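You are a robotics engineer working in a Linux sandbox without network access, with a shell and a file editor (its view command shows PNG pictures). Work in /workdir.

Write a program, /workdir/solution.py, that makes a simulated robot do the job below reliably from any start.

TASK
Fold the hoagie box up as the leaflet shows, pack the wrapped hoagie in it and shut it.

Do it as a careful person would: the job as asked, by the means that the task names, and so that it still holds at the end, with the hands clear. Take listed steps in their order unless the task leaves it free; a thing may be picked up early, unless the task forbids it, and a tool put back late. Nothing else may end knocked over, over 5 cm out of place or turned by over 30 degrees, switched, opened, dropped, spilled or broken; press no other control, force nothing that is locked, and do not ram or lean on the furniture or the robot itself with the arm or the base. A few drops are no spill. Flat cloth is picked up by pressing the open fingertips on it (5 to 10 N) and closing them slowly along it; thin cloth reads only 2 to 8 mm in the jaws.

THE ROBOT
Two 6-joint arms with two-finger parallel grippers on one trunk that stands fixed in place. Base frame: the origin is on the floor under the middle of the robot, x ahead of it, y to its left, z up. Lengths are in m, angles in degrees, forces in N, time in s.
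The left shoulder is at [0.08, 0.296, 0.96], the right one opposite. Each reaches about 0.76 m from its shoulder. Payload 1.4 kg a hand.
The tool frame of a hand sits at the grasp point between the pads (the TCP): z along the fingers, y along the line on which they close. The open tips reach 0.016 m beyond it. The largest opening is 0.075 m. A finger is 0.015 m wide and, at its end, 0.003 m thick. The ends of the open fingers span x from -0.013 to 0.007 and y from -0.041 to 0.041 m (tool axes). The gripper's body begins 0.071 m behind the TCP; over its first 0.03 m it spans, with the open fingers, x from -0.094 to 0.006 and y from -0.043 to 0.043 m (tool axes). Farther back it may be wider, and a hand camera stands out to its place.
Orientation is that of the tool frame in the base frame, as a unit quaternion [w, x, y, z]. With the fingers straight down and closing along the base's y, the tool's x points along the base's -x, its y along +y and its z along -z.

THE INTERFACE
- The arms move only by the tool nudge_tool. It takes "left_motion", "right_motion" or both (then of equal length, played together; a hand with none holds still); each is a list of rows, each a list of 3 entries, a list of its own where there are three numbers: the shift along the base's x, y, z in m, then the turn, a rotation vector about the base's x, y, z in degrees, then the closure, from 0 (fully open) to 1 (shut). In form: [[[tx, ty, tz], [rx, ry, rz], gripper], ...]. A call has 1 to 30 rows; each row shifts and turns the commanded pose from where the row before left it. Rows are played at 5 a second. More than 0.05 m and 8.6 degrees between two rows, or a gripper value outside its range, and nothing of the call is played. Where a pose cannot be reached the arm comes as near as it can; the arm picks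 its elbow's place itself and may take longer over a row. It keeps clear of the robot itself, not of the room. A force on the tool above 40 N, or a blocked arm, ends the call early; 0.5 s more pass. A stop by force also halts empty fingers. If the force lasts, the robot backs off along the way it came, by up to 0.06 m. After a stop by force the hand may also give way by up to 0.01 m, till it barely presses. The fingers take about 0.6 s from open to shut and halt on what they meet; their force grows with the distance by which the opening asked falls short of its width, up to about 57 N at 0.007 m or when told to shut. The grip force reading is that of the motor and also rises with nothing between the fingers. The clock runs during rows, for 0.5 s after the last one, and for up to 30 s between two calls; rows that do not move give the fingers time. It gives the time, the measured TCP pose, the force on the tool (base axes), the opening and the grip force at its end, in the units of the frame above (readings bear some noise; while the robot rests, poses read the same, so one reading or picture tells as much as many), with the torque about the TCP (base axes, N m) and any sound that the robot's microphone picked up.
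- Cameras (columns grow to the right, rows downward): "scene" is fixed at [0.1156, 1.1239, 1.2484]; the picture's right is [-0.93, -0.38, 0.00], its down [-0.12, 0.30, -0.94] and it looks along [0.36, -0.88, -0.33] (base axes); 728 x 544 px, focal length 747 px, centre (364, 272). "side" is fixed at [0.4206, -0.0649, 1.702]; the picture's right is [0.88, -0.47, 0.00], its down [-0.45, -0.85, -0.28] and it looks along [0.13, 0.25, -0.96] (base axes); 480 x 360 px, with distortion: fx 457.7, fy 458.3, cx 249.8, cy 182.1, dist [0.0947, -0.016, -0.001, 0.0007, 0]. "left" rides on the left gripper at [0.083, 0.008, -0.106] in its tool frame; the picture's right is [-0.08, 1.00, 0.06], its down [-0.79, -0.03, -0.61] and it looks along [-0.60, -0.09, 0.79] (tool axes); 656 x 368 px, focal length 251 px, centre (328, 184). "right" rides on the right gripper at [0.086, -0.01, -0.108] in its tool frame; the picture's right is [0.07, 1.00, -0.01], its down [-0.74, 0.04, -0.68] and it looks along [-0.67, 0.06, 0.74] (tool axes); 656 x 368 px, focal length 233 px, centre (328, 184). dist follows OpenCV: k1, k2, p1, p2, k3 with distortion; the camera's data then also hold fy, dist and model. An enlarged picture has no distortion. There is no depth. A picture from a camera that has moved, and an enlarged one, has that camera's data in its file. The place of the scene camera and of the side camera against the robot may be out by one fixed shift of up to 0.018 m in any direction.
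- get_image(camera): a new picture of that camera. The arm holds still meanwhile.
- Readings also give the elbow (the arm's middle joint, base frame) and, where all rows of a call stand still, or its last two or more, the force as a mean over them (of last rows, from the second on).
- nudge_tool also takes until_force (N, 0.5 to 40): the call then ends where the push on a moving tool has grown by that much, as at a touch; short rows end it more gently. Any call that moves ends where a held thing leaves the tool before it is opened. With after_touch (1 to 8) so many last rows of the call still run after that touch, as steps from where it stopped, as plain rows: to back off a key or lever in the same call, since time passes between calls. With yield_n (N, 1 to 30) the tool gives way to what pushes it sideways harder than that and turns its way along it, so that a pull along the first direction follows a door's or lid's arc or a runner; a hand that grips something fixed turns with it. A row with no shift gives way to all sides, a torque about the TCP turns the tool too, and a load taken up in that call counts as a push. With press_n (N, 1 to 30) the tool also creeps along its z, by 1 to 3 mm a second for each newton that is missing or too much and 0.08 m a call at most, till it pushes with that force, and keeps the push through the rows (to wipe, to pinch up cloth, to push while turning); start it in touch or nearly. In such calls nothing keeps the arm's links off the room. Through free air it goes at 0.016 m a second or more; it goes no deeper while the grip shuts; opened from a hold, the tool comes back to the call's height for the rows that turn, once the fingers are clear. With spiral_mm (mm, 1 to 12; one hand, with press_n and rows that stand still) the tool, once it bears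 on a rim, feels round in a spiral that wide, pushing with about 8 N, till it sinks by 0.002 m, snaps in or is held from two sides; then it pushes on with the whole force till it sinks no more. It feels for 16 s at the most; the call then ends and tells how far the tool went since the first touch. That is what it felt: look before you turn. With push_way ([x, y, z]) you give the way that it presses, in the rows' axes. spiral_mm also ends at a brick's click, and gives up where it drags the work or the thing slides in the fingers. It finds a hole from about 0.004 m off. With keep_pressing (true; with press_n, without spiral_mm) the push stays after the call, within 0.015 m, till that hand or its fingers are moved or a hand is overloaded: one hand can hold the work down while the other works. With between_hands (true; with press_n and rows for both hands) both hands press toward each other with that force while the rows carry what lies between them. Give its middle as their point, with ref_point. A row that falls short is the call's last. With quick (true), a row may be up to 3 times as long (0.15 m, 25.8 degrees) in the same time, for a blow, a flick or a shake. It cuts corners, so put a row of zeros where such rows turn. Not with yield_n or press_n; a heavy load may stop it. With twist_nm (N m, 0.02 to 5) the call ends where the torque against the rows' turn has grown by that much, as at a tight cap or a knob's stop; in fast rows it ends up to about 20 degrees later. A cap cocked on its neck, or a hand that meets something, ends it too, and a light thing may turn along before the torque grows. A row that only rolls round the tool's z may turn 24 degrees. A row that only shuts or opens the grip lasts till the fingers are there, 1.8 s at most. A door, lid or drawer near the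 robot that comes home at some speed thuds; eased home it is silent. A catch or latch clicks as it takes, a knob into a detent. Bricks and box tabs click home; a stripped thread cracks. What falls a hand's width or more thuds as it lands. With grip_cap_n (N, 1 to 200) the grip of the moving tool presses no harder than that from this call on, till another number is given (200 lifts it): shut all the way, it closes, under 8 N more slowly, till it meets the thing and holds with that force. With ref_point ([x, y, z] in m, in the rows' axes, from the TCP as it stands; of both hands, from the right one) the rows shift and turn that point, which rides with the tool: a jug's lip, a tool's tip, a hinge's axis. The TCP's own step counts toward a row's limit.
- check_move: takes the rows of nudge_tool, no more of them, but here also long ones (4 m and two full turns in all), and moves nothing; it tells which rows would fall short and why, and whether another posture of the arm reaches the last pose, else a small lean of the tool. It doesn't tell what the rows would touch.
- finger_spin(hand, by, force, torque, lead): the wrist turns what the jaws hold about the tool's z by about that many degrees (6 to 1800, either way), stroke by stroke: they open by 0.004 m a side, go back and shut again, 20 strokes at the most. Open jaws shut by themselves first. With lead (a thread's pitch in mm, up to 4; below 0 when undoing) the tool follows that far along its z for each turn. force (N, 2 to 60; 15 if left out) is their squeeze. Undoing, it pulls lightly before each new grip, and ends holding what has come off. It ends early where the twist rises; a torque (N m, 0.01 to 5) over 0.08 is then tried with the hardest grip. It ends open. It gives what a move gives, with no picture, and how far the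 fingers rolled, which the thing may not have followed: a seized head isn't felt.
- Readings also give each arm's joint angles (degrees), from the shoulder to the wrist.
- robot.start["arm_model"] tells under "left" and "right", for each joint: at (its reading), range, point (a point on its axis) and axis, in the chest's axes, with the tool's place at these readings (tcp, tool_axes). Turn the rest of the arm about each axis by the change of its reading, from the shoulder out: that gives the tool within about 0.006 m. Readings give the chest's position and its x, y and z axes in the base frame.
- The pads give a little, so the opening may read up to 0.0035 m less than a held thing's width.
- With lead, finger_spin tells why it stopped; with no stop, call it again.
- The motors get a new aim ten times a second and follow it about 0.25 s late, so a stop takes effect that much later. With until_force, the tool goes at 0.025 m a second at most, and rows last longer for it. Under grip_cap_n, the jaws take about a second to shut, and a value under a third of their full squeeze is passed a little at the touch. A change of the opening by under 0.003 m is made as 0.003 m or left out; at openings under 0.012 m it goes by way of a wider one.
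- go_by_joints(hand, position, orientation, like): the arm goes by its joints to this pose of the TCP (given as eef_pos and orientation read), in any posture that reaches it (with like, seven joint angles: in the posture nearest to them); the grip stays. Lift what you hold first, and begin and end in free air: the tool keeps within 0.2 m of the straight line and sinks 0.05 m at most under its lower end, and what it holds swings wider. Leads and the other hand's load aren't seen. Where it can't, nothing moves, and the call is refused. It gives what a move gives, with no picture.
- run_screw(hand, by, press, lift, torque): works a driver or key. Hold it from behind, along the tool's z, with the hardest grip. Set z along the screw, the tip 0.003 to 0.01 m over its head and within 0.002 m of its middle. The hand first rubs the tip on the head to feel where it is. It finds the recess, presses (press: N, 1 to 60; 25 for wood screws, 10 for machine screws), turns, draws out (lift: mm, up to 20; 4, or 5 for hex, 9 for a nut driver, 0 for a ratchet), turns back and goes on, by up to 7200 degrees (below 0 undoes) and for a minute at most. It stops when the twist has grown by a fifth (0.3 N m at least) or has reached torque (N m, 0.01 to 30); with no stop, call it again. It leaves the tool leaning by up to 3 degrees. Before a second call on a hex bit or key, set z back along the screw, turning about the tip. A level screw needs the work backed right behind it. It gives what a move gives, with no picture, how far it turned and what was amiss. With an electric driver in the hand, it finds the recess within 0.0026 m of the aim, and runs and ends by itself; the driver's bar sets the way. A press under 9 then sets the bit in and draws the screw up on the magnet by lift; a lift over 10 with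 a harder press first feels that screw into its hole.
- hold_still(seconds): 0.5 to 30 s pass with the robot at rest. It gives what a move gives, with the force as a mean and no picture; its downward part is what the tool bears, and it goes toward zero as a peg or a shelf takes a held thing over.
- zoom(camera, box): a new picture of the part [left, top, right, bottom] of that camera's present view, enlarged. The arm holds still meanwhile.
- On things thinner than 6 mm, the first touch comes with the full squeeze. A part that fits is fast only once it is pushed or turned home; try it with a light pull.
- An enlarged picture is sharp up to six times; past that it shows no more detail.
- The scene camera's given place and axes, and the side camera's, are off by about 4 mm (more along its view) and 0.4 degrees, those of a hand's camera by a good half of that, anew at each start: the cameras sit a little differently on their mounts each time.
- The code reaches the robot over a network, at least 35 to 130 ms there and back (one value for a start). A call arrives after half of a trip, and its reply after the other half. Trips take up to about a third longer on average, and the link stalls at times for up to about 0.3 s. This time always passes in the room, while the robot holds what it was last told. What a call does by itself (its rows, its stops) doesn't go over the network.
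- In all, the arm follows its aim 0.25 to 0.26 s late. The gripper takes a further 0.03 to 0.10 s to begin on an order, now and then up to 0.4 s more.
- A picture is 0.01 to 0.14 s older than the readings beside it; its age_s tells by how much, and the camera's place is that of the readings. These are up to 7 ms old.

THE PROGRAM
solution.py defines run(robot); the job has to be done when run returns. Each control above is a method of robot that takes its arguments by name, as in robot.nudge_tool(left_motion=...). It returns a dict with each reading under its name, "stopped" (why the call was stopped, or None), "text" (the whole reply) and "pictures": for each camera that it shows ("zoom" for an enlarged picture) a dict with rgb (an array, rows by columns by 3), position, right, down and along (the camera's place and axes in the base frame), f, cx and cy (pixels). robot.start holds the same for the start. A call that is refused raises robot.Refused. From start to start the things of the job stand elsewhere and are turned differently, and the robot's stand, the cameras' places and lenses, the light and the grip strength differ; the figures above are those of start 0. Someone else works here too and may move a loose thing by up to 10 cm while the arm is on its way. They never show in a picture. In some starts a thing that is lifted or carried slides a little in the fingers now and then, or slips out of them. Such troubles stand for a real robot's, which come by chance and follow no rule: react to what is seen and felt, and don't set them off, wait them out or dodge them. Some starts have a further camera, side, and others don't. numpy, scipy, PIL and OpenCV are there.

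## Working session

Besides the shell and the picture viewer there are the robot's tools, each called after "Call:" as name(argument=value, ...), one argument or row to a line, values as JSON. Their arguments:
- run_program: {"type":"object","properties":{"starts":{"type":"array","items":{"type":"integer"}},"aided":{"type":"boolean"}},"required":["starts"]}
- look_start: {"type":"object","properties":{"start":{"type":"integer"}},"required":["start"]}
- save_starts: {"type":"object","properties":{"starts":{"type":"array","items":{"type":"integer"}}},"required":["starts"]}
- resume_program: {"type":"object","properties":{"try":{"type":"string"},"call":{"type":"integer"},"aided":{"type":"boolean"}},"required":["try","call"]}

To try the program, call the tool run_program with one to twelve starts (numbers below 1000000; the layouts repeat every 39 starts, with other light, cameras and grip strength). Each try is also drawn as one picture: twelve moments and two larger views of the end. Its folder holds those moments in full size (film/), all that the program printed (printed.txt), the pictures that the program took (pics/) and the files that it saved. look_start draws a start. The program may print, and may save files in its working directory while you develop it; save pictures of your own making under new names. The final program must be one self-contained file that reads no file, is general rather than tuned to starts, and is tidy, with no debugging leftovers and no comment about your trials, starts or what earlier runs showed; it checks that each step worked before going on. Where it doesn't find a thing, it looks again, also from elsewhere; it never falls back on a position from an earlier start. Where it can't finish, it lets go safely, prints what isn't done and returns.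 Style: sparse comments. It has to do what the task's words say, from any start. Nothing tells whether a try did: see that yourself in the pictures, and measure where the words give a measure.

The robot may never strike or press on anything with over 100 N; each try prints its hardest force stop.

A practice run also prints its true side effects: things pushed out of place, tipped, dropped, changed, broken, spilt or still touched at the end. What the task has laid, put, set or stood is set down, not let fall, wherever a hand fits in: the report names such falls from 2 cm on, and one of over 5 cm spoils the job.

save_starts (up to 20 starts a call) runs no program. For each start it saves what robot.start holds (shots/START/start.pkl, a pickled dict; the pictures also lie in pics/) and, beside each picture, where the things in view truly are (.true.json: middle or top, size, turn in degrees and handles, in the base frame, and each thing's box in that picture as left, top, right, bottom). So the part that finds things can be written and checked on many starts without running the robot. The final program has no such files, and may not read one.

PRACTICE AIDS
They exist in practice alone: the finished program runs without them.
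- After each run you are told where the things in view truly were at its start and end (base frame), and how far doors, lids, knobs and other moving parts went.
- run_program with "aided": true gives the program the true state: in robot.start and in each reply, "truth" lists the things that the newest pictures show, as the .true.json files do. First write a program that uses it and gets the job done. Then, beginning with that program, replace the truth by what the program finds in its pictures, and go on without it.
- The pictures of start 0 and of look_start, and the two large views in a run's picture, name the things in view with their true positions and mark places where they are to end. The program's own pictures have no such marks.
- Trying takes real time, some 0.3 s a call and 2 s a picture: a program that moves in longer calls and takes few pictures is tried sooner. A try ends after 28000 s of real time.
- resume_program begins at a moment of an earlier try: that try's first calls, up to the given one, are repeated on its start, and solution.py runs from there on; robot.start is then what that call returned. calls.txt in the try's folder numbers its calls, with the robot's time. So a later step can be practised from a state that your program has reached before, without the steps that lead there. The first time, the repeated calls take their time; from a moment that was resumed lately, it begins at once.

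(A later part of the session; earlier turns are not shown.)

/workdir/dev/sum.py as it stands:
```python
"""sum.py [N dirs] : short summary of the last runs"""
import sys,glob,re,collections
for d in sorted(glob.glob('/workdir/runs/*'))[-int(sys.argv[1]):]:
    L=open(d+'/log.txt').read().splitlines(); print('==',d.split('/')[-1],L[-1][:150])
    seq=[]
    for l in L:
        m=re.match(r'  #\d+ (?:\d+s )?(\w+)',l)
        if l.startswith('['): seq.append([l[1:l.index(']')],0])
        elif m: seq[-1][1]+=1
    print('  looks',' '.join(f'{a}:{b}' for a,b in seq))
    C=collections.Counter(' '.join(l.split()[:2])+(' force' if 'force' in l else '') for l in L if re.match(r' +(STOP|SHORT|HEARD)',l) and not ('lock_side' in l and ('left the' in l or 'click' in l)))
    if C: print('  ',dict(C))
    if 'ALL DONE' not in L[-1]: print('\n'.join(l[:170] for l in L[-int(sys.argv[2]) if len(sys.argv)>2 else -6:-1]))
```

Call:
run_program(
  starts=[38,35,8,21],
  aided=true,
)

```text
start 38: the program ran to its end; ended at 38 s after 47 calls; force stops 0; side effects: none; picture: runs/079_start38/film.png
truly, at the start (base frame, m): hoagie box middle [0.337, 0.125, 0.749], turned -107.0 degrees; wrapped hoagie middle [0.497, -0.157, 0.77], turned -9.0 degrees; hoagie box inside top [0.341, 0.124, 0.751], turned -107.0 degrees; hoagie box front wall middle [0.258, 0.149, 0.749], turned to -0.0 degrees (shut 90.0, open 0.0); hoagie box back wall middle [0.417, 0.101, 0.749], turned to -0.0 degrees (shut 90.0, open 0.0); hoagie box left front ear middle [0.298, 0.278, 0.749], turned to -0.0 degrees (shut 90.0, open 0.0); hoagie box left outer wall middle [0.379, 0.265, 0.749], turned to -0.0 degrees (shut 90.0, open 0.0); hoagie box right front ear middle [0.22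, 0.019, 0.749], turned to -0.0 degrees (shut 90.0, open 0.0); hoagie box right outer wall middle [0.295, -0.015, 0.749], turned to 0.0 degrees (shut 90.0, open 0.0); hoagie box left wall top middle [0.389, 0.298, 0.749], turned to 0.0 degrees (shut 90.0, open 0.0); hoagie box left back ear middle [0.454, 0.231, 0.749], turned to 0.0 degrees (shut 90.0, open 0.0); hoagie box right back ear middle [0.376, -0.028, 0.749], turned to 0.0 degrees (shut 90.0, open 0.0); hoagie box right wall top middle [0.285, -0.048, 0.749], turned to 0.0 degrees (shut 90.0, open 0.0); hoagie box lid middle [0.495, 0.078, 0.749], turned to -0.0 degrees (shut 90.0, open 0.0); hoagie box left inner wall middle [0.398, 0.33, 0.749], turned to 0.0 degrees (shut 90.0, open 0.0); hoagie box right inner wall middle [0.276, -0.08, 0.749], turned to 0.0 degrees (shut 90.0, open 0.0)
truly, at the end (base frame, m): hoagie box middle [0.337, 0.125, 0.749], turned -107.0 degrees; wrapped hoagie middle [0.497, -0.157, 0.77], turned -9.0 degrees; hoagie box inside top [0.341, 0.124, 0.751], turned -107.0 degrees; hoagie box right lid wing middle [0.458, -0.044, 0.749], turned to 0.0 degrees (shut 90.0, open 0.0); hoagie box left front ear middle [0.298, 0.278, 0.749], turned to -0.0 degrees (shut 90.0, open 0.0); hoagie box left outer wall middle [0.379, 0.265, 0.749], turned to -0.0 degrees (shut 90.0, open 0.0); hoagie box left wall top middle [0.389, 0.298, 0.749], turned to 0.0 degrees (shut 90.0, open 0.0); hoagie box left inner wall middle [0.398, 0.33, 0.749], turned to 0.0 degrees (shut 90.0, open 0.0); hoagie box right back ear middle [0.376, -0.028, 0.749], turned to 0.0 degrees (shut 90.0, open 0.0); hoagie box left back ear middle [0.454, 0.231, 0.749], turned to 0.0 degrees (shut 90.0, open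 0.0); hoagie box front wall middle [0.258, 0.149, 0.749], turned to -0.0 degrees (shut 90.0, open 0.0); hoagie box tuck flap middle [0.569, 0.055, 0.749], turned to -0.0 degrees (shut 90.0, open 0.0); hoagie box lid middle [0.495, 0.078, 0.749], turned to -0.0 degrees (shut 90.0, open 0.0); hoagie box right inner wall middle [0.276, -0.08, 0.749], turned to 0.0 degrees (shut 90.0, open 0.0); hoagie box back wall middle [0.417, 0.101, 0.749], turned to -0.0 degrees (shut 90.0, open 0.0); hoagie box right wall top middle [0.285, -0.048, 0.749], turned to 0.0 degrees (shut 90.0, open 0.0)
truly, parts that move: hoagie box front wall turns from 90 (shut) to 0 (open) degrees: -0 at the start, -0 to -0 on the way, -0 at the end; hoagie box back wall turns from 90 (shut) to 0 (open) degrees: -0 at the start, -0 to -0 on the way, -0 at the end; hoagie box left front ear turns from 90 (shut) to 0 (open) degrees: -0 at the start, -0 to -0 on the way, -0 at the end; hoagie box left outer wall turns from 90 (shut) to 0 (open) degrees: -0 at the start, -0 to -0 on the way, -0 at the end; hoagie box right front ear turns from 90 (shut) to 0 (open) degrees: -0 at the start, -0 to -0 on the way, -0 at the end; hoagie box right outer wall turns from 90 (shut) to 0 (open) degrees: 0 at the start, 0 to 0 on the way, 0 at the end; hoagie box left wall top turns from 90 (shut) to 0 (open) degrees: 0 at the start, 0 to 0 on the way, 0 at the end; hoagie box left back ear turns from 90 (shut) to 0 (open) degrees: 0 at the start, 0 to 0 on the way, 0 at the end

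start 35: the program ran to its end; ended at 239 s after 246 calls; force stops 0; side effects: none; picture: runs/079_start35/film.png
truly, at the start (base frame, m): hoagie box middle [0.494, 0.232, 0.733], turned -87.0 degrees; wrapped hoagie middle [0.702, -0.079, 0.754], turned -12.0 degrees; hoagie box inside top [0.498, 0.232, 0.735], turned -87.0 degrees; hoagie box left front ear middle [0.405, 0.362, 0.733], turned to -0.0 degrees (shut 90.0, open 0.0); hoagie box front wall middle [0.412, 0.227, 0.733], turned to -0.0 degrees (shut 90.0, open 0.0); hoagie box left outer wall middle [0.486, 0.378, 0.733], turned to -0.0 degrees (shut 90.0, open 0.0); hoagie box left wall top middle [0.484, 0.412, 0.733], turned to 0.0 degrees (shut 90.0, open 0.0); hoagie box left inner wall middle [0.483, 0.445, 0.733], turned to 0.0 degrees (shut 90.0, open 0.0); hoagie box right front ear middle [0.42, 0.092, 0.733], turned to -0.0 degrees (shut 90.0, open 0.0); hoagie box left back ear middle [0.568, 0.371, 0.733], turned to 0.0 degrees (shut 90.0, open 0.0); hoagie box back wall middle [0.577, 0.236, 0.733], turned to -0.0 degrees (shut 90.0, open 0.0); hoagie box right outer wall middle [0.502, 0.085, 0.733], turned to 0.0 degrees (shut 90.0, open 0.0); hoagie box right wall top middle [0.504, 0.051, 0.733], turned to 0.0 degrees (shut 90.0, open 0.0); hoagie box left lid wing middle [0.652, 0.367, 0.733], turned to 0.0 degrees (shut 90.0, open 0.0); hoagie box right back ear middle [0.583, 0.101, 0.733], turned to 0.0 degrees (shut 90.0, open 0.0); hoagie box lid middle [0.658, 0.24, 0.733], turned to -0.0 degrees (shut 90.0, open 0.0)
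truly, at the end (base frame, m): hoagie box middle [0.582, 0.073, 0.733], turned -137.0 degrees; wrapped hoagie middle [0.669, -0.178, 0.754], turned 14.0 degrees; hoagie box inside top [0.585, 0.07, 0.735], turned -137.0 degrees; hoagie box left lid wing middle [0.724, 0.103, 0.844], turned to 27.3 degrees (shut 90.0, open 0.0); hoagie box left wall top middle [0.714, 0.196, 0.733], turned to 0.1 degrees (shut 90.0, open 0.0); hoagie box left inner wall middle [0.739, 0.219, 0.733], turned to -0.0 degrees (shut 90.0, open 0.0); hoagie box left outer wall middle [0.69, 0.173, 0.733], turned to 0.1 degrees (shut 90.0, open 0.0); hoagie box left front ear middle [0.626, 0.225, 0.734], turned to 0.1 degrees (shut 90.0, open 0.0); hoagie box left back ear middle [0.726, 0.111, 0.76], turned to -33.5 degrees (shut 90.0, open 0.0); hoagie box right inner wall middle [0.426, -0.073, 0.733], turned to -0.0 degrees (shut 90.0, open 0.0); hoagie box right wall top middle [0.45, -0.05, 0.733], turned to 0.1 degrees (shut 90.0, open 0.0); hoagie box right lid wing middle [0.547, -0.075, 0.84], turned to 0.0 degrees (shut 90.0, open 0.0); hoagie box right outer wall middle [0.475, -0.027, 0.733], turned to 0.0 degrees (shut 90.0, open 0.0); hoagie box right front ear middle [0.428, 0.04, 0.734], turned to 0.1 degrees (shut 90.0, open 0.0); hoagie box right back ear middle [0.534, -0.068, 0.76], turned to -34.3 degrees (shut 90.0, open 0.0); hoagie box lid middle [0.64, 0.011, 0.84], turned to -14.8 degrees (shut 90.0, open 0.0)
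truly, parts that move: hoagie box left front ear turns from 90 (shut) to 0 (open) degrees: -0 at the start, -0 to 0.1 on the way, 0.1 at the end; hoagie box front wall turns from 90 (shut) to 0 (open) degrees: -0 at the start, -7.5 to 4.8 on the way, 1.1 at the end; hoagie box left outer wall turns from 90 (shut) to 0 (open) degrees: -0 at the start, -0 to 0.7 on the way, 0.1 at the end; hoagie box left wall top turns from 90 (shut) to 0 (open) degrees: 0 at the start, 0 to 0.1 on the way, 0.1 at the end; hoagie box left inner wall turns from 90 (shut) to 0 (open) degrees: 0 at the start, 0 to 0 on the way, -0 at the end; hoagie box right front ear turns from 90 (shut) to 0 (open) degrees: -0 at the start, -0 to 0.1 on the way, 0.1 at the end; hoagie box left back ear turns from 90 (shut) to 0 (open) degrees: 0 at the start, -75.2 to 0 on the way, -33.5 at the end; hoagie box back wall turns from 90 (shut) to 0 (open) degrees: -0 at the start, -0.8 to 160.1 on the way, 80.3 at the end

start 8: the program ran to its end; ended at 216 s after 186 calls; force stops 1, the hardest at 40 N; side effects: none; picture: runs/079_start8/film.png
truly, at the start (base frame, m): hoagie box middle [0.441, 0.307, 0.736], turned -125.0 degrees; wrapped hoagie middle [0.677, 0.005, 0.757], turned -2.0 degrees; hoagie box inside top [0.445, 0.304, 0.737], turned -125.0 degrees; hoagie box right front ear middle [0.297, 0.243, 0.736], turned to -0.0 degrees (shut 90.0, open 0.0); hoagie box right outer wall middle [0.357, 0.187, 0.736], turned to -0.0 degrees (shut 90.0, open 0.0); hoagie box front wall middle [0.374, 0.355, 0.736], turned to -0.0 degrees (shut 90.0, open 0.0); hoagie box right wall top middle [0.337, 0.159, 0.736], turned to 0.0 degrees (shut 90.0, open 0.0);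 hoagie box right inner wall middle [0.318, 0.132, 0.736], turned to 0.0 degrees (shut 90.0, open 0.0); hoagie box right back ear middle [0.43, 0.149, 0.736], turned to 0.0 degrees (shut 90.0, open 0.0); hoagie box back wall middle [0.509, 0.259, 0.736], turned to -0.0 degrees (shut 90.0, open 0.0); hoagie box left front ear middle [0.453, 0.464, 0.736], turned to -0.0 degrees (shut 90.0, open 0.0); hoagie box right lid wing middle [0.503, 0.108, 0.736], turned to 0.0 degrees (shut 90.0, open 0.0); hoagie box left outer wall middle [0.526, 0.426, 0.736], turned to -0.0 degrees (shut 90.0, open 0.0); hoagie box lid middle [0.576, 0.212, 0.736], turned to -0.0 degrees (shut 90.0, open 0.0); hoagie box left wall top middle [0.545, 0.454, 0.736], turned to 0.0 degrees (shut 90.0, open 0.0); hoagie box left back ear middle [0.586, 0.37, 0.736], turned to 0.0 degrees (shut 90.0, open 0.0)
truly, at the end (base frame, m): hoagie box middle [0.566, 0.052, 0.736], turned -131.0 degrees; wrapped hoagie middle [0.609, -0.179, 0.757], turned 18.0 degrees; hoagie box inside top [0.569, 0.05, 0.737], turned -131.0 degrees; hoagie box front wall middle [0.503, 0.106, 0.736], turned to -0.0 degrees (shut 90.0, open 0.0); hoagie box right front ear middle [0.416, 0.003, 0.736], turned to 0.3 degrees (shut 90.0, open 0.0); hoagie box left lid wing middle [0.704, 0.098, 0.847], turned to 27.3 degrees (shut 90.0, open 0.0); hoagie box left front ear middle [0.593, 0.208, 0.736], turned to 0.0 degrees (shut 90.0, open 0.0); hoagie box right outer wall middle [0.471, -0.059, 0.736], turned to 0.0 degrees (shut 90.0, open 0.0); hoagie box left inner wall middle [0.706, 0.214, 0.736], turned to -0.0 degrees (shut 90.0, open 0.0); hoagie box left wall top middle [0.684, 0.189, 0.736], turned to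 0.1 degrees (shut 90.0, open 0.0); hoagie box back wall middle [0.61, 0.015, 0.766], turned to 81.1 degrees (shut 90.0, open 0.0); hoagie box left back ear middle [0.705, 0.106, 0.763], turned to -35.3 degrees (shut 90.0, open 0.0); hoagie box left outer wall middle [0.662, 0.163, 0.736], turned to 0.1 degrees (shut 90.0, open 0.0); hoagie box right wall top middle [0.448, -0.084, 0.736], turned to 0.0 degrees (shut 90.0, open 0.0); hoagie box right back ear middle [0.534, -0.093, 0.762], turned to -37.0 degrees (shut 90.0, open 0.0); hoagie box lid middle [0.629, -0.002, 0.842], turned to -16.1 degrees (shut 90.0, open 0.0)
truly, parts that move: hoagie box right front ear turns from 90 (shut) to 0 (open) degrees: -0 at the start, -0 to 0.3 on the way, 0.3 at the end; hoagie box right outer wall turns from 90 (shut) to 0 (open) degrees: -0 at the start, -0 to 0.8 on the way, 0 at the end; hoagie box front wall turns from 90 (shut) to 0 (open) degrees: -0 at the start, -7.3 to 4.2 on the way, -0 at the end; hoagie box right wall top turns from 90 (shut) to 0 (open) degrees: 0 at the start, -0.1 to 0 on the way, 0 at the end; hoagie box right inner wall turns from 90 (shut) to 0 (open) degrees: 0 at the start, 0 to 0.1 on the way, 0 at the end; hoagie box right back ear turns from 90 (shut) to 0 (open) degrees: 0 at the start, -78.2 to 0 on the way, -37 at the end; hoagie box back wall turns from 90 (shut) to 0 (open) degrees: -0 at the start, -0.4 to 161 on the way, 81.1 at the end; hoagie box left front ear turns from 90 (shut) to 0 (open) degrees: -0 at the start, -0 to -0 on the way, 0 at the end

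start 21: the program ran to its end; ended at 609 s after 501 calls; force stops 0; side effects: none; picture: runs/079_start21/film.png
truly, at the start (base frame, m): hoagie box middle [0.353, 0.072, 0.736], turned -82.0 degrees; wrapped hoagie middle [0.535, -0.188, 0.757], turned -20.0 degrees; hoagie box inside top [0.357, 0.073, 0.737], turned -82.0 degrees; hoagie box left outer wall middle [0.332, 0.217, 0.736], turned to -0.0 degrees (shut 90.0, open 0.0); hoagie box left back ear middle [0.415, 0.218, 0.736], turned to 0.0 degrees (shut 90.0, open 0.0); hoagie box back wall middle [0.435, 0.084, 0.736], turned to -0.0 degrees (shut 90.0, open 0.0); hoagie box left wall top middle [0.327, 0.251, 0.736], turned to 0.0 degrees (shut 90.0, open 0.0); hoagie box left front ear middle [0.253, 0.195, 0.736], turned to -0.0 degrees (shut 90.0, open 0.0); hoagie box front wall middle [0.271, 0.06, 0.736], turned to -0.0 degrees (shut 90.0, open 0.0); hoagie box left inner wall middle [0.323, 0.284, 0.736], turned to 0.0 degrees (shut 90.0, open 0.0); hoagie box left lid wing middle [0.498, 0.221, 0.736], turned to 0.0 degrees (shut 90.0, open 0.0); hoagie box lid middle [0.516, 0.096, 0.736], turned to -0.0 degrees (shut 90.0, open 0.0); hoagie box right back ear middle [0.453, -0.05, 0.736], turned to 0.0 degrees (shut 90.0, open 0.0); hoagie box right outer wall middle [0.374, -0.073, 0.736], turned to 0.0 degrees (shut 90.0, open 0.0); hoagie box tuck flap middle [0.593, 0.107, 0.736], turned to -0.0 degrees (shut 90.0, open 0.0); hoagie box right front ear middle [0.292, -0.074, 0.736], turned to -0.0 degrees (shut 90.0, open 0.0)
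truly, at the end (base frame, m): hoagie box middle [0.431, 0.016, 0.736], turned -83.0 degrees; wrapped hoagie middle [0.429, 0.017, 0.76], turned 93.0 degrees; hoagie box inside top [0.435, 0.017, 0.737], turned -83.0 degrees; hoagie box left lid wing middle [0.416, 0.118, 0.808], turned to 95.2 degrees (shut 90.0, open 0.0); hoagie box left wall top middle [0.418, 0.128, 0.797], turned to 80.2 degrees (shut 90.0, open 0.0); hoagie box right wall top middle [0.444, -0.096, 0.797], turned to 80.1 degrees (shut 90.0, open 0.0); hoagie box left front ear middle [0.389, 0.125, 0.765], turned to 89.5 degrees (shut 90.0, open 0.0); hoagie box right lid wing middle [0.439, -0.085, 0.808], turned to 96.7 degrees (shut 90.0, open 0.0); hoagie box left outer wall middle [0.418, 0.131, 0.767], turned to 89.6 degrees (shut 90.0, open 0.0); hoagie box left inner wall middle [0.419, 0.124, 0.768], turned to 99.1 degrees (shut 90.0, open 0.0); hoagie box right outer wall middle [0.444, -0.099, 0.767], turned to 89.6 degrees (shut 90.0, open 0.0); hoagie box left back ear middle [0.447, 0.131, 0.764], turned to 89.5 degrees (shut 90.0, open 0.0); hoagie box right front ear middle [0.415, -0.099, 0.765], turned to 89.5 degrees (shut 90.0, open 0.0); hoagie box right inner wall middle [0.443, -0.092, 0.768], turned to 99.2 degrees (shut 90.0, open 0.0); hoagie box right back ear middle [0.472, -0.092, 0.764], turned to 89.5 degrees (shut 90.0, open 0.0); hoagie box tuck flap middle [0.373, 0.009, 0.851], turned to 44.3 degrees (shut 90.0, open 0.0)
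truly, parts that move: hoagie box left outer wall turns from 90 (shut) to 0 (open) degrees: -0 at the start, -7.5 to 90.3 on the way, 89.6 at the end; hoagie box left back ear turns from 90 (shut) to 0 (open) degrees: 0 at the start, -75.3 to 140.6 on the way, 89.5 at the end; hoagie box back wall turns from 90 (shut) to 0 (open) degrees: -0 at the start, -0.4 to 160.1 on the way, 91.3 at the end; hoagie box left wall top turns from 90 (shut) to 0 (open) degrees: 0 at the start, -2.4 to 85.9 on the way, 80.2 at the end; hoagie box left front ear turns from 90 (shut) to 0 (open) degrees: -0 at the start, -0 to 149.1 on the way, 89.5 at the end; hoagie box front wall turns from 90 (shut) to 0 (open) degrees: -0 at the start, -4.4 to 107.7 on the way, 90.9 at the end; hoagie box left inner wall turns from 90 (shut) to 0 (open) degrees: 0 at the start, 0 to 109.5 on the way, 99.1 at the end; hoagie box left lid wing turns from 90 (shut) to 0 (open) degrees: 0 at the start, -12.1 to 164.4 on the way, 95.2 at the end
```

```bash
cd /workdir && python3 dev/sum.py 4 9
```

```text
== 079_start21 ALL DONE 609s
  looks 0:1 1:3 2:3 3:2 4:2 5:4 6:4 7:2 8:3 9:1 10:2 11:1 12:5 13:0 14:3 15:0 16:3 17:3 18:1 19:3
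== 079_start35 FAILED [5] the front wall could not be pinched 239s
  looks 0:1 1:3 2:3 3:2 4:2 5:13
   {'SHORT take_front:311': 1, 'SHORT take_front:312': 1, 'STOP take_front:312': 1, 'SHORT take_front:302': 3, 'SHORT take_front:305': 9}
  #33 218s take_front:320  F?
    SHORT take_front:302 left   20 (row 20: the arm would meet the other arm; short by 0.007 m and 1.0 degrees)
    SHORT take_front:305 left  row 1 (row 1: the arm would meet the other arm; short by 0.02 m and 4.0 degrees)
    SHORT take_front:305 left  ow 1 (row 1: the arm would meet the other arm; short by 0.023 m and 4.0 degrees)
  #35 225s take_front:306  ERR z+13 pit+14 B+14
    SHORT take_front:305 left  ow 1 (row 1: the arm would meet the other arm; short by 0.024 m and 4.0 degrees)
  #36 226s take_front:306  ERR z+32 pit+35 B+10
  #37 239s take_front:320  F?
== 079_start38 FAILED [1] the hoagie is out of reach 38s
  looks 0:1 1:3
[0] finding the box
  #0 8s survey:39 x=340 y=120 yaw=-17
[1] moving the hoagie aside
  #9 hoagie [495 -165 -9] err [-5 -3 -0 -0]
  #10 hoagie [518 -164 -9] err [18 -2 -0 0]
  #11 hoagie [849 -357 115] err [349 -195 -0 -56]
== 079_start8 FAILED [5] stopped in row 1 (right hand): the force on the tool passed its limit at 40 N (the readings are from after the stop); the commanded pose is
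  looks 0:1 1:3 2:3 3:2 4:2 5:6
   {'SHORT take_front:311': 1, 'SHORT take_front:312': 1, 'SHORT take_front:302': 1, 'SHORT take_front:305': 3, 'STOP take_front:313 force': 1}
  #25 200s take_front:320 z=-0 pit=0 rbe=-37 F?
    SHORT take_front:302 left   15 (row 15: the arm would meet the other arm; short by 0.007 m and 1.0 degrees)
    SHORT take_front:305 left  ow 1 (row 1: the arm would meet the other arm; short by 0.023 m and 4.0 degrees)
    SHORT take_front:305 left  ow 1 (row 1: the arm would meet the other arm; short by 0.023 m and 4.0 degrees)
  #27 208s take_front:306  ERR z+30 pit+33 B+8
    SHORT take_front:305 left  ow 1 (row 1: the arm would meet the other arm; short by 0.025 m and 4.0 degrees)
  #28 210s take_front:306  ERR z+30 pit+33
    STOP take_front:313 stopped in row 1 (right hand): the force on the tool passed its limit at 40
```

```bash
cd /workdir && ls && ls dev && wc src/*.py && cat src/a_geo.py src/b_arm.py
```

```text
__pycache__
dev
pics
runs
shots
solution.py
src
start0
view
build.py
cal1.py
cal2.py
dry.py
dry2.py
e1.py
e10.py
e11.py
e12.py
e13.py
e14.py
e15.py
e16.py
e17.py
e18.py
e19.py
e2.py
e20.py
e21.py
e22.py
e23.py
e24.py
e25.py
e26.py
e27.py
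e28.py
e29.py
e3.py
e30.py
e31.py
e32.py
e33.py
e34.py
e4.py
e5.py
e6.py
e7.py
e8.py
e9.py
ed.py
geo.py
harness.py
kin.py
last.sh
lay2.py
layout.py
layouts.pkl
lib0.py
lid.py
lk.py
mk.sh
model.py
mont.py
orient.py
pv.sh
rect.py
res.py
shut_ok.py
side.py
stats.py
steps.py
sum.py
tr.py
vt.py
walls.py
wing.py
  133   655  4711 src/a_geo.py
   70   472  2926 src/b_arm.py
  222  1630 12676 src/c_vis.py
  252  1401 11533 src/d_rig.py
  688  4119 30954 src/e_job.py
 1365  8277 62800 total
"""Fold the hoagie box, pack the hoagie and shut the lid. Lengths are in mm, angles in degrees."""
import re
from collections import namedtuple
from itertools import product

import cv2
import numpy as np
from scipy.linalg import block_diag
from scipy.optimize import minimize
from scipy.spatial.transform import Rotation

UP = np.array([0, 0, 1.])
DOWN = np.diag([-1., 1, -1])
HAND = {1: 'left', -1: 'right'}


def vec(*a):
    return np.array(a, float)


def cs(a):
    return np.cos(np.radians(a)), np.sin(np.radians(a))


def unit(v):
    return v / np.maximum(np.linalg.norm(v, axis=-1, keepdims=True), 1e-9)


def rot(v):
    return cv2.Rodrigues(np.radians(np.asarray(v, float)))[0]


def rotvec(R):
    return np.degrees(Rotation.from_matrix(R).as_rotvec())


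def Rx(a):
    return rot([a, 0, 0])


def Ry(a):
    return rot([0, a, 0])


def Rz(a):
    return rot([0, 0, a])


# ---------------------------------------------------------------- the box
# Box axes: u toward the lid, v to the left, z up from the table.

def die_line():
    """Panel: parent, point on its crease, axis of the crease, outline in the flat blank."""
    def rect(u0, u1, v0, v1):
        return [(u0, v0), (u1, v0), (u1, v1), (u0, v1)]

    ear = [(55, 112.4), (111, 112.4), (111, 136), (94.5, 160.5), (55, 160.5)]
    wing = [(115, 104.8), (208, 104.8), (190, 156), (157, 156), (138, 146), (123, 128)]
    tuck = [(215.1, -100), (255, -100), (269.5, -85), (269.5, 85), (255, 100), (215.1, 100)]
    panels = {'base': (None, (0, 0), (0, 0), rect(-52.5, 52.5, -115.7, 115.7)),
              'front': ('base', (-52.5, 0), (0, 1), rect(-113.5, -52.5, -112.4, 112.4)),
              'back': ('base', (52.5, 0), (0, -1), rect(52.5, 113.6, -112.4, 112.4)),
              'lid': ('back', (113.6, 0), (0, -1), rect(113.6, 215.1, -104.8, 104.8)),
              'tuck': ('lid', (215.1, 0), (0, -1), tuck)}
    for s in HAND:
        for name, parent, v, outline in (
                ('front ear', 'front', 112.4, [(-u, v) for u, v in ear[::-1]]),
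                ('back ear', 'back', 112.4, ear),
                ('wing', 'lid', 104.8, wing),
                ('outer', 'base', 115.7, rect(-53, 53, 115.7, 176.8)),
                ('top', ('outer', s), 176.8, rect(-50, 50, 176.8, 183.5)),
                ('inner', ('top', s), 183.5, [(-50, 183.5), (50, 183.5), (47, 244), (-47, 244)])):
            panels[name, s] = (parent, (0, v * s), (s, 0), [(u, v * s) for u, v in outline[::s]])
    return panels


PANELS = die_line()
# The state of the box: position, roll, pitch, yaw, then the angle of every crease.
KEYS = ['x', 'y', 'z', 'roll', 'pitch', 'yaw'] + list(PANELS)[1:]
IX = {k: i for i, k in enumerate(KEYS)}
N_BOX = len(KEYS)


def lineage(name):
    return [name] + lineage(PANELS[name][0]) if name else []


CARRIED = np.array([[k in lineage(name) for k in KEYS[6:]] for name in PANELS])
CREASE_POINT = np.array([(*p[1], 1.5) for p in PANELS.values()])
CREASE_AXIS = np.array([(*p[2], 0.) for p in PANELS.values()])


def panel_frames(state):
    frames = {'base': (Rz(state[5]) @ Ry(state[4]) @ Rx(state[3]), state[:3])}
    for name, angle in zip(KEYS[6:], state[6:]):
        parent, point, axis, _ = PANELS[name]
        R, c = rot([axis[0] * angle, axis[1] * angle, 0]), vec(*point, 1.5)
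        R0, t0 = frames[parent]
        frames[name] = R0 @ R, R0 @ (c - R @ c) + t0
    return tuple(map(np.array, zip(*frames.values())))


def outline_tables():
    sides, marks = np.zeros((len(PANELS), 10, 3)), []
    sides[..., 2] = -1e3
    for k, (_, _, _, outline) in enumerate(PANELS.values()):
        corners = np.array(outline, float)
        for i, (a, b) in enumerate(zip(corners, np.roll(corners, -1, 0))):
            d, n = unit(b - a), int(np.linalg.norm(b - a) / 7)
            out = vec(d[1], -d[0])
            sides[k, i] = *out, -out @ a
            marks += [(k, *(a + (b - a) * (j + .5) / n), 1.5, *out, 0) for j in range(n)]
    marks = np.array(marks)
    return sides, marks[:, 0].astype(int), marks[:, 1:4], marks[:, 4:]


SIDES, MARK_PANEL, MARK_POINT, MARK_OUT = outline_tables()


def cast(frames, eye, points):
    """Per panel and point, the share of the way from the eye at which the panel is met."""
    R, t = frames
    e = np.einsum('kij,ki->kj', R, eye - t)[:, None]
    d = (points - eye) @ R
    share = (1.5 - e[..., 2]) / np.where(abs(d[..., 2]) < 1e-6, 1e-6, d[..., 2])
    hit = e[..., :2] + share[..., None] * d[..., :2]
    inside = (hit @ SIDES[..., :2].transpose(0, 2, 1) + SIDES[:, None, :, 2]).max(-1) < 0
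    return np.where(inside & (share > 0), share, np.inf)



def place(frames, panel, points):
    return np.einsum('nij,nj->ni', frames[0][panel], points) + frames[1][panel]


# ---------------------------------------------------------------- the arms
# Poses are those of the fingertips.

STIFFNESS = vec(80, 80, 80, 10, 10, 10) * 1000 / 57.3
FINGER = np.array([(-1, 2, -4, 8), (-4, 3, -15, 11), (-9, 5, -28, 17), (-17, 8, -44, 25),
                   (-12, 11, -64, 24), (-45, 11, -64, 25), (-78, 11, -72, 22)], float)
PALM = np.array([(x, y, -98, 27) for x in (-12, -45, -78) for y in (-28, 0, 28)]
                + [(-44, 0, -h, 38) for h in (130, 165, 200)]
                + [(10, 0, -128, 16), (35, 0, -128, 16), (87, 0, -120, 32)], float)


def arm_axes(side, tip, R):
    """A point on the axis of each joint, and the axes."""
    z = R[:, 2]
    wrist, foot = tip - 182 * z - 44 * R[:, 0], vec(60, 300 * side, 960)
    out = unit((wrist - foot) * [1, 1, 0])
    n = vec(-out[1], out[0], 0)
    link = unit(z - n * (z @ n))
    shoulder, knuckle = foot + 20 * out, wrist - 74 * link
    span = knuckle - shoulder
    far = np.clip(np.linalg.norm(span), 30, 515)
    rise = np.arctan2(span[2], span @ out) + np.arccos((264 ** 2 + far ** 2 - 252.3 ** 2) / (528 * far))
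    elbow = shoulder + 264 * (out * np.cos(rise) + UP * np.sin(rise))
    return np.array([foot, shoulder, elbow, knuckle, wrist, wrist]), np.array([UP, n, n, n, np.cross(n, link), z])


def bent(side, tip, R, angles):
    """The pose after the joints have turned on by these angles."""
    for point, axis, angle in list(zip(*arm_axes(side, tip, R), angles))[::-1]:
        turn = rot(axis * angle)
        tip, R = point + turn @ (tip - point), turn @ R
    return tip, R


def loaded(side, tip, R, force):
    """The aim at which the soft arm, held at this pose, pushes with this force."""
    points, axes = arm_axes(side, tip, R)
    return bent(side, tip, R, np.cross(axes, tip - points) @ force / STIFFNESS)


def angle_about(axis, a, b):
    return np.degrees(np.arctan2(np.cross(a, b) @ axis, a @ b))


def reachable(side, tip, R):
    """The orientation nearest to R in which the arm gets to the tip."""
    for _ in range(90):
        (_, shoulder, elbow, knuckle, wrist, _), axes = arm_axes(side, tip, R)
        pitch = angle_about(axes[3], knuckle - elbow, wrist - knuckle) - 13.8
        roll = angle_about(axes[5], axes[4], R[:, 0])
        if np.linalg.norm(knuckle - shoulder) > 508 or pitch > 85:
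            R = rot(-axes[3]) @ R
        elif pitch < -85:
            R = rot(axes[3]) @ R
        elif abs(roll) > 115:
            R = rot(-np.sign(roll) * axes[5]) @ R
        else:
            break
    return R


def arm_spheres(side, tip, R, gap):
    finger = FINGER + [0, gap / 2, 0, 0]
    hand = np.vstack([finger, finger * [1, -1, 1, 1], PALM])
    hand[:, :3] = hand[:, :3] @ R.T + tip
    points = arm_axes(side, tip, R)[0]
    links = np.vstack([np.linspace(a, b, n) for a, b, n in zip(points[1:], points[2:], (7, 7, 3))])
    return np.vstack([hand, np.c_[links, np.full(len(links), 50)]])
```

```bash
cd /workdir && cat src/d_rig.py
```

```text
# ---------------------------------------------------------------- the robot
# Poses are written in the box's axes as for the left hand; for the right hand they are mirrored.

Pose = namedtuple('Pose', 'p R gap force', defaults=(0, (0, 0, 0)))
LEVEL = {'z': 0, 'roll': 0, 'pitch': 0}


class Failed(Exception):
    pass


def hand(ahead, inward, spin):
    """Fingers down, then leant so that the wrist goes ahead and inward; spin 90 has the camera inward."""
    return Ry(ahead) @ Rx(inward) @ Rz(spin) @ DOWN


def turned(pose, centre, turn):
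    return pose._replace(p=centre + turn @ (pose.p - vec(*centre)), R=turn @ pose.R)


def shifted(pose, by):
    return pose._replace(p=pose.p + vec(*by))


def backed(pose, by):
    return shifted(pose, -by * pose.R[:, 2])


def gaping(pose, gap):
    return pose._replace(gap=gap, force=(0, 0, 0))


def pushing(pose, *force):
    return pose._replace(force=force)


WATCH = Pose((-25, 200, 130), hand(-10, -25, 5))


class Rig:
    """The robot, with the best estimate of the box's state and of the errors of the arms and cameras."""

    def __init__(self, robot):
        self.robot, self.reading = robot, robot.start
        self.scene = robot.start['pictures']['scene']
        self.mean = np.r_[400, 130, 737., np.zeros(N_BOX + 42)]
        self.cov = np.diag(np.r_[200, 200, 15, .01, .01, 40, [.01] * 16, HAND_SPREAD, HAND_SPREAD, FIXED_SPREAD] ** 2)
        self.table, self.edge, self.flat, self.carrying, self.heard = self.mean[2], None, True, False, ''
        self.views, self.hold = [], None
        self.aim = {s: self.read(s) for s in HAND}
        self.gap = {s: self.opening(s) for s in HAND}
        self.trim = {s: np.zeros(3) for s in HAND}
        self.fell_short = False

    def __getitem__(self, key):
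        return self.mean[IX[key]]

    def opening(self, s):
        return self.reading[HAND[s] + '_opening'] * 1000

    def read(self, s):
        w, *xyz = self.reading[HAND[s] + '_orientation']
        R = Rotation.from_quat([*xyz, w]).as_matrix()
        return np.array(self.reading[HAND[s] + '_eef_pos']) * 1000 + 16 * R[:, 2], R

    def real(self, s):
        errors = self.mean[ERRORS[HAND[s]]]
        tip, R = bent(s, *self.read(s), errors[:6])
        return tip + errors[6:9], R

    def frame(self, s, spot=None):
        x, y, yaw = self.mean[[0, 1, 5]] if spot is None else spot
        mirror = np.diag([1., s, 1])
        return vec(x, y, self.table), Rz(yaw) @ mirror, mirror

    def at(self, s):
        (origin, axes, mirror), (tip, R) = self.frame(s), self.real(s)
        return Pose((tip - origin) @ axes, axes.T @ R @ mirror, self.gap[s])

    def over(self, s, spot, pose):
        """The pose that is written for a thing standing at this x, y and yaw."""
        (origin, axes, _), (there, its_axes, _) = self.frame(s), self.frame(s, spot)
        return pose._replace(p=(there + its_axes @ pose.p - origin) @ axes, R=axes.T @ its_axes @ pose.R)

    def panel(self, s, name, changes=()):
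        state = self.mean[:N_BOX] - np.r_[self.mean[:2], self.table, 0, 0, self['yaw'], np.zeros(16)]
        for key, value in dict(changes).items():
            state[IX[key]] = value
        (R, t), k, mirror = panel_frames(state), list(PANELS).index(name), np.diag([1., s, 1])
        return mirror @ R[k] @ mirror, mirror @ t[k]

    def on(self, s, name, pose, changes=()):
        """Where a pose that is written for the flat blank has gone with this panel."""
        R, t = self.panel(s, name, changes)
        return pose._replace(p=R @ pose.p + t, R=R @ pose.R)

    def command(self, s, pose):
        (origin, axes, mirror), errors = self.frame(s), self.mean[ERRORS[HAND[s]]]
        tip = origin + axes @ pose.p - errors[6:9]
        tip, R = bent(s, tip, reachable(s, tip, axes @ pose.R @ mirror), -errors[:6])
        return (*loaded(s, tip, R, axes @ pose.force), pose.gap)

    def rows_to(self, aims, goals, step):
        """Rows that take the fingertips straight from the aims to the goals, each with the aims after it."""
        turns = {s: rotvec(goals[s][1] @ aims[s][1].T) for s in goals}
        n = int(max(max(np.linalg.norm(goals[s][0] - aims[s][0]) / step, np.linalg.norm(turns[s]) / 8) for s in goals)) + 1
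        rows, now, done = [], dict(aims), 1
        while done <= n:
            row, lagging = {}, False
            for s, (tip, _, gap) in goals.items():
                tip = aims[s][0] + (tip - aims[s][0]) * done / n
                turn = rotvec(reachable(s, tip, rot(turns[s] * done / n) @ aims[s][1]) @ now[s][1].T)
                if np.linalg.norm(turn) > 8.4:
                    turn, lagging = unit(turn) * 8.4, True
                R = rot(turn) @ now[s][1]
                shift = tip - now[s][0] - 16 * (R - now[s][1])[:, 2]
                row[s], now[s] = [(shift / 1000).tolist(), turn.tolist(), float(np.clip(1 - gap / 75, 0, 1))], (tip, R)
            rows.append((row, dict(now)))
            done += not lagging
        return rows

    def move(self, ways, step=25, **options):
        """Play a list of poses for one hand or for both together."""
        length = max(map(len, ways.values()))
        goals = [{s: self.command(s, way[min(i, len(way) - 1)]) for s, way in ways.items()} for i in range(length)]
        for s in ways:
            self.trim[s] = np.zeros(3)
        self.play(goals, step, options)

    def play(self, goals, step, options):
        for _ in range(4):
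            rows, aims = [], self.aim
            for i, goal in enumerate(goals):
                rows += [(*row, i) for row in self.rows_to(aims, goal, step)]
                aims = rows[-1][1]
            while rows:
                part, rows = rows[:30], rows[30:]
                motion = {HAND[s] + '_motion': [row[0][s] for row in part] for s in goals[0]}
                self.note(self.robot.nudge_tool(**motion, **options))
                before, self.aim = self.aim, dict(part[-1][1])
                self.gap.update({s: goal[2] for s, goal in goals[part[-1][2]].items()})
                if self.reading['stopped']:
                    break
                self.mend([before] + [row[1] for row in part])
            else:
                return
            # A stop drops the commands of both arms, so a holding hand gets its own anew.
            reason, kept = self.reading['stopped'], {s: (*self.aim[s], self.gap[s]) for s in HAND}
            self.aim = {s: self.read(s) for s in HAND}
            if 'left the tool' not in reason or self.carrying:
                raise Failed(reason)
            row = re.search(r'row (\d+)', reason)
            goals = [{**kept, **goal} for goal in goals[part[:int(row[1]) if row else None][-1][2]:]]
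        raise Failed(reason)

    def mend(self, aims):
        """Where a row fell short, the command is no longer known: set it to the last aim that was in reach."""
        for s, (key, text) in product(HAND, self.reading.items()):
            if key.startswith(HAND[s]) and 'out of reach' in key:
                short = [int(n) for n in re.findall(r'\d+', text.split('(')[0])]
                tip, R = self.aim[s] = aims[min(short) - 1 if max(short) == len(aims) - 1 else -1][s]
                try:
                    self.note(self.robot.go_by_joints(
                        hand=HAND[s], position=((tip - 16 * R[:, 2]) / 1000).tolist(),
                        orientation=np.roll(Rotation.from_matrix(R).as_quat(), 1).tolist()))
                except self.robot.Refused:
                    self.aim[s] = self.read(s)
                self.fell_short = True

    def go(self, s, *poses, **options):
        self.move({s: poses}, **options)

    def steer(self, ways, step=10, rounds=3, limit=22, **options):
        """Like move, but the soft arms are then corrected until the fingertips are at the last pose."""
        trim, self.fell_short = {s: self.trim[s] for s in ways}, False
        for _ in range(rounds):
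            self.move({s: [shifted(pose, trim[s]) for pose in way] for s, way in ways.items()}, step, **options)
            ways = {s: way[-1:] for s, way in ways.items()}
            miss = {s: way[0].p - self.at(s).p for s, way in ways.items()}
            if self.fell_short or max(map(np.linalg.norm, miss.values())) < 2.5:
                break
            for s in ways:
                trim[s] = trim[s] + .9 * miss[s]
                trim[s] = unit(trim[s]) * min(np.linalg.norm(trim[s]), limit)
        self.trim.update(trim)

    def reach(self, s, *poses, **options):
        self.steer({s: poses}, **options)

    def grip(self, s, gap, **options):
        self.play([{s: (*self.aim[s], gap)}], 10, options)

    def pinch(self, s):
        self.grip(s, 0)
        return 1 < self.opening(s) < 5

    def watch(self, *sides):
        self.move({s: [WATCH] for s in sides})

    def wait(self, seconds):
        self.note(self.robot.hold_still(seconds=seconds))

    def note(self, reading):
        self.reading = reading
        self.heard += str(reading.get('heard') or '')

    def view(self, name, about=None, size=300):
        if name == 'scene' and about is not None:
            wide, full = self.scene, vec(*np.shape(self.scene['rgb'])[1::-1])
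            q = np.array([wide[k] for k in ('right', 'down', 'along')]) @ (about - 1000 * np.array(wide['position']))
            half = full / 2 * min(2 * wide['f'] * size / q[2] / full[0], 1)
            centre = np.clip(vec(wide['cx'], wide['cy']) + wide['f'] * q[:2] / q[2], half, full - half)
            picture = self.robot.zoom(camera=name, box=[int(a) for a in (*centre - half, *centre + half)])['pictures']['zoom']
        else:
            picture = self.robot.get_image(camera=name)['pictures'][name]
        spheres = np.vstack([arm_spheres(s, *self.real(s), self.opening(s)) for s in HAND])
        return View(name, picture, {s: self.read(s) for s in HAND}, self.mean[ERRORS[name]], spheres)

    def prior(self, expected, resting):
        spreads = {'x': (None, 7), 'y': (None, 7), 'yaw': (None, 3)}
        if not self.flat:
            spreads.update({key: (None, 3) for key in KEYS[6:]}, z=(0, 99), roll=(0, .4), pitch=(0, .7))
        mean, cov = self.mean.copy(), self.cov.copy()
        for key, (value, spread) in {**spreads, **expected}.items():
            i = IX[key]
            cov[i] = cov[:, i] = 0
            cov[i, i] = spread ** 2
            if value is not None:
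                mean[i] = value + self.table * (key == 'z')
        if not self.flat and 'z' not in expected:
            height = np.zeros(len(mean))
            height[[IX['z'], IX['pitch']]] = 1, -resting / 58
            gain = cov @ height / (height @ cov @ height + .4)
            mean, cov = mean + gain * (self.table - height @ mean), cov - np.outer(gain, height @ cov)
        return mean, cov

    def look(self, *outcomes, resting=0):
        """Measure the box anew. Each outcome tells what may have changed, as key: (value or None, spread).
        A tilted box touches the table at u = resting."""
        priors = [self.prior(expected, resting) for expected in outcomes or [{}]]
        self.views = [self.view(name, priors[0][0][:3] + vec(50, 0, 50)) for name in CAMERAS]
        self.settle(priors)

    def settle(self, priors):
        fits = [fit(self.views, mean, cov, mean) for mean, cov in priors]
        found, cov, _ = max(fits, key=lambda f: f[2].sum(0) @ (1, -.5))
        if self.flat:
            self.mean, self.cov, self.table = found, cov, found[2]
        else:
            self.mean[:N_BOX] = found[:N_BOX]
```

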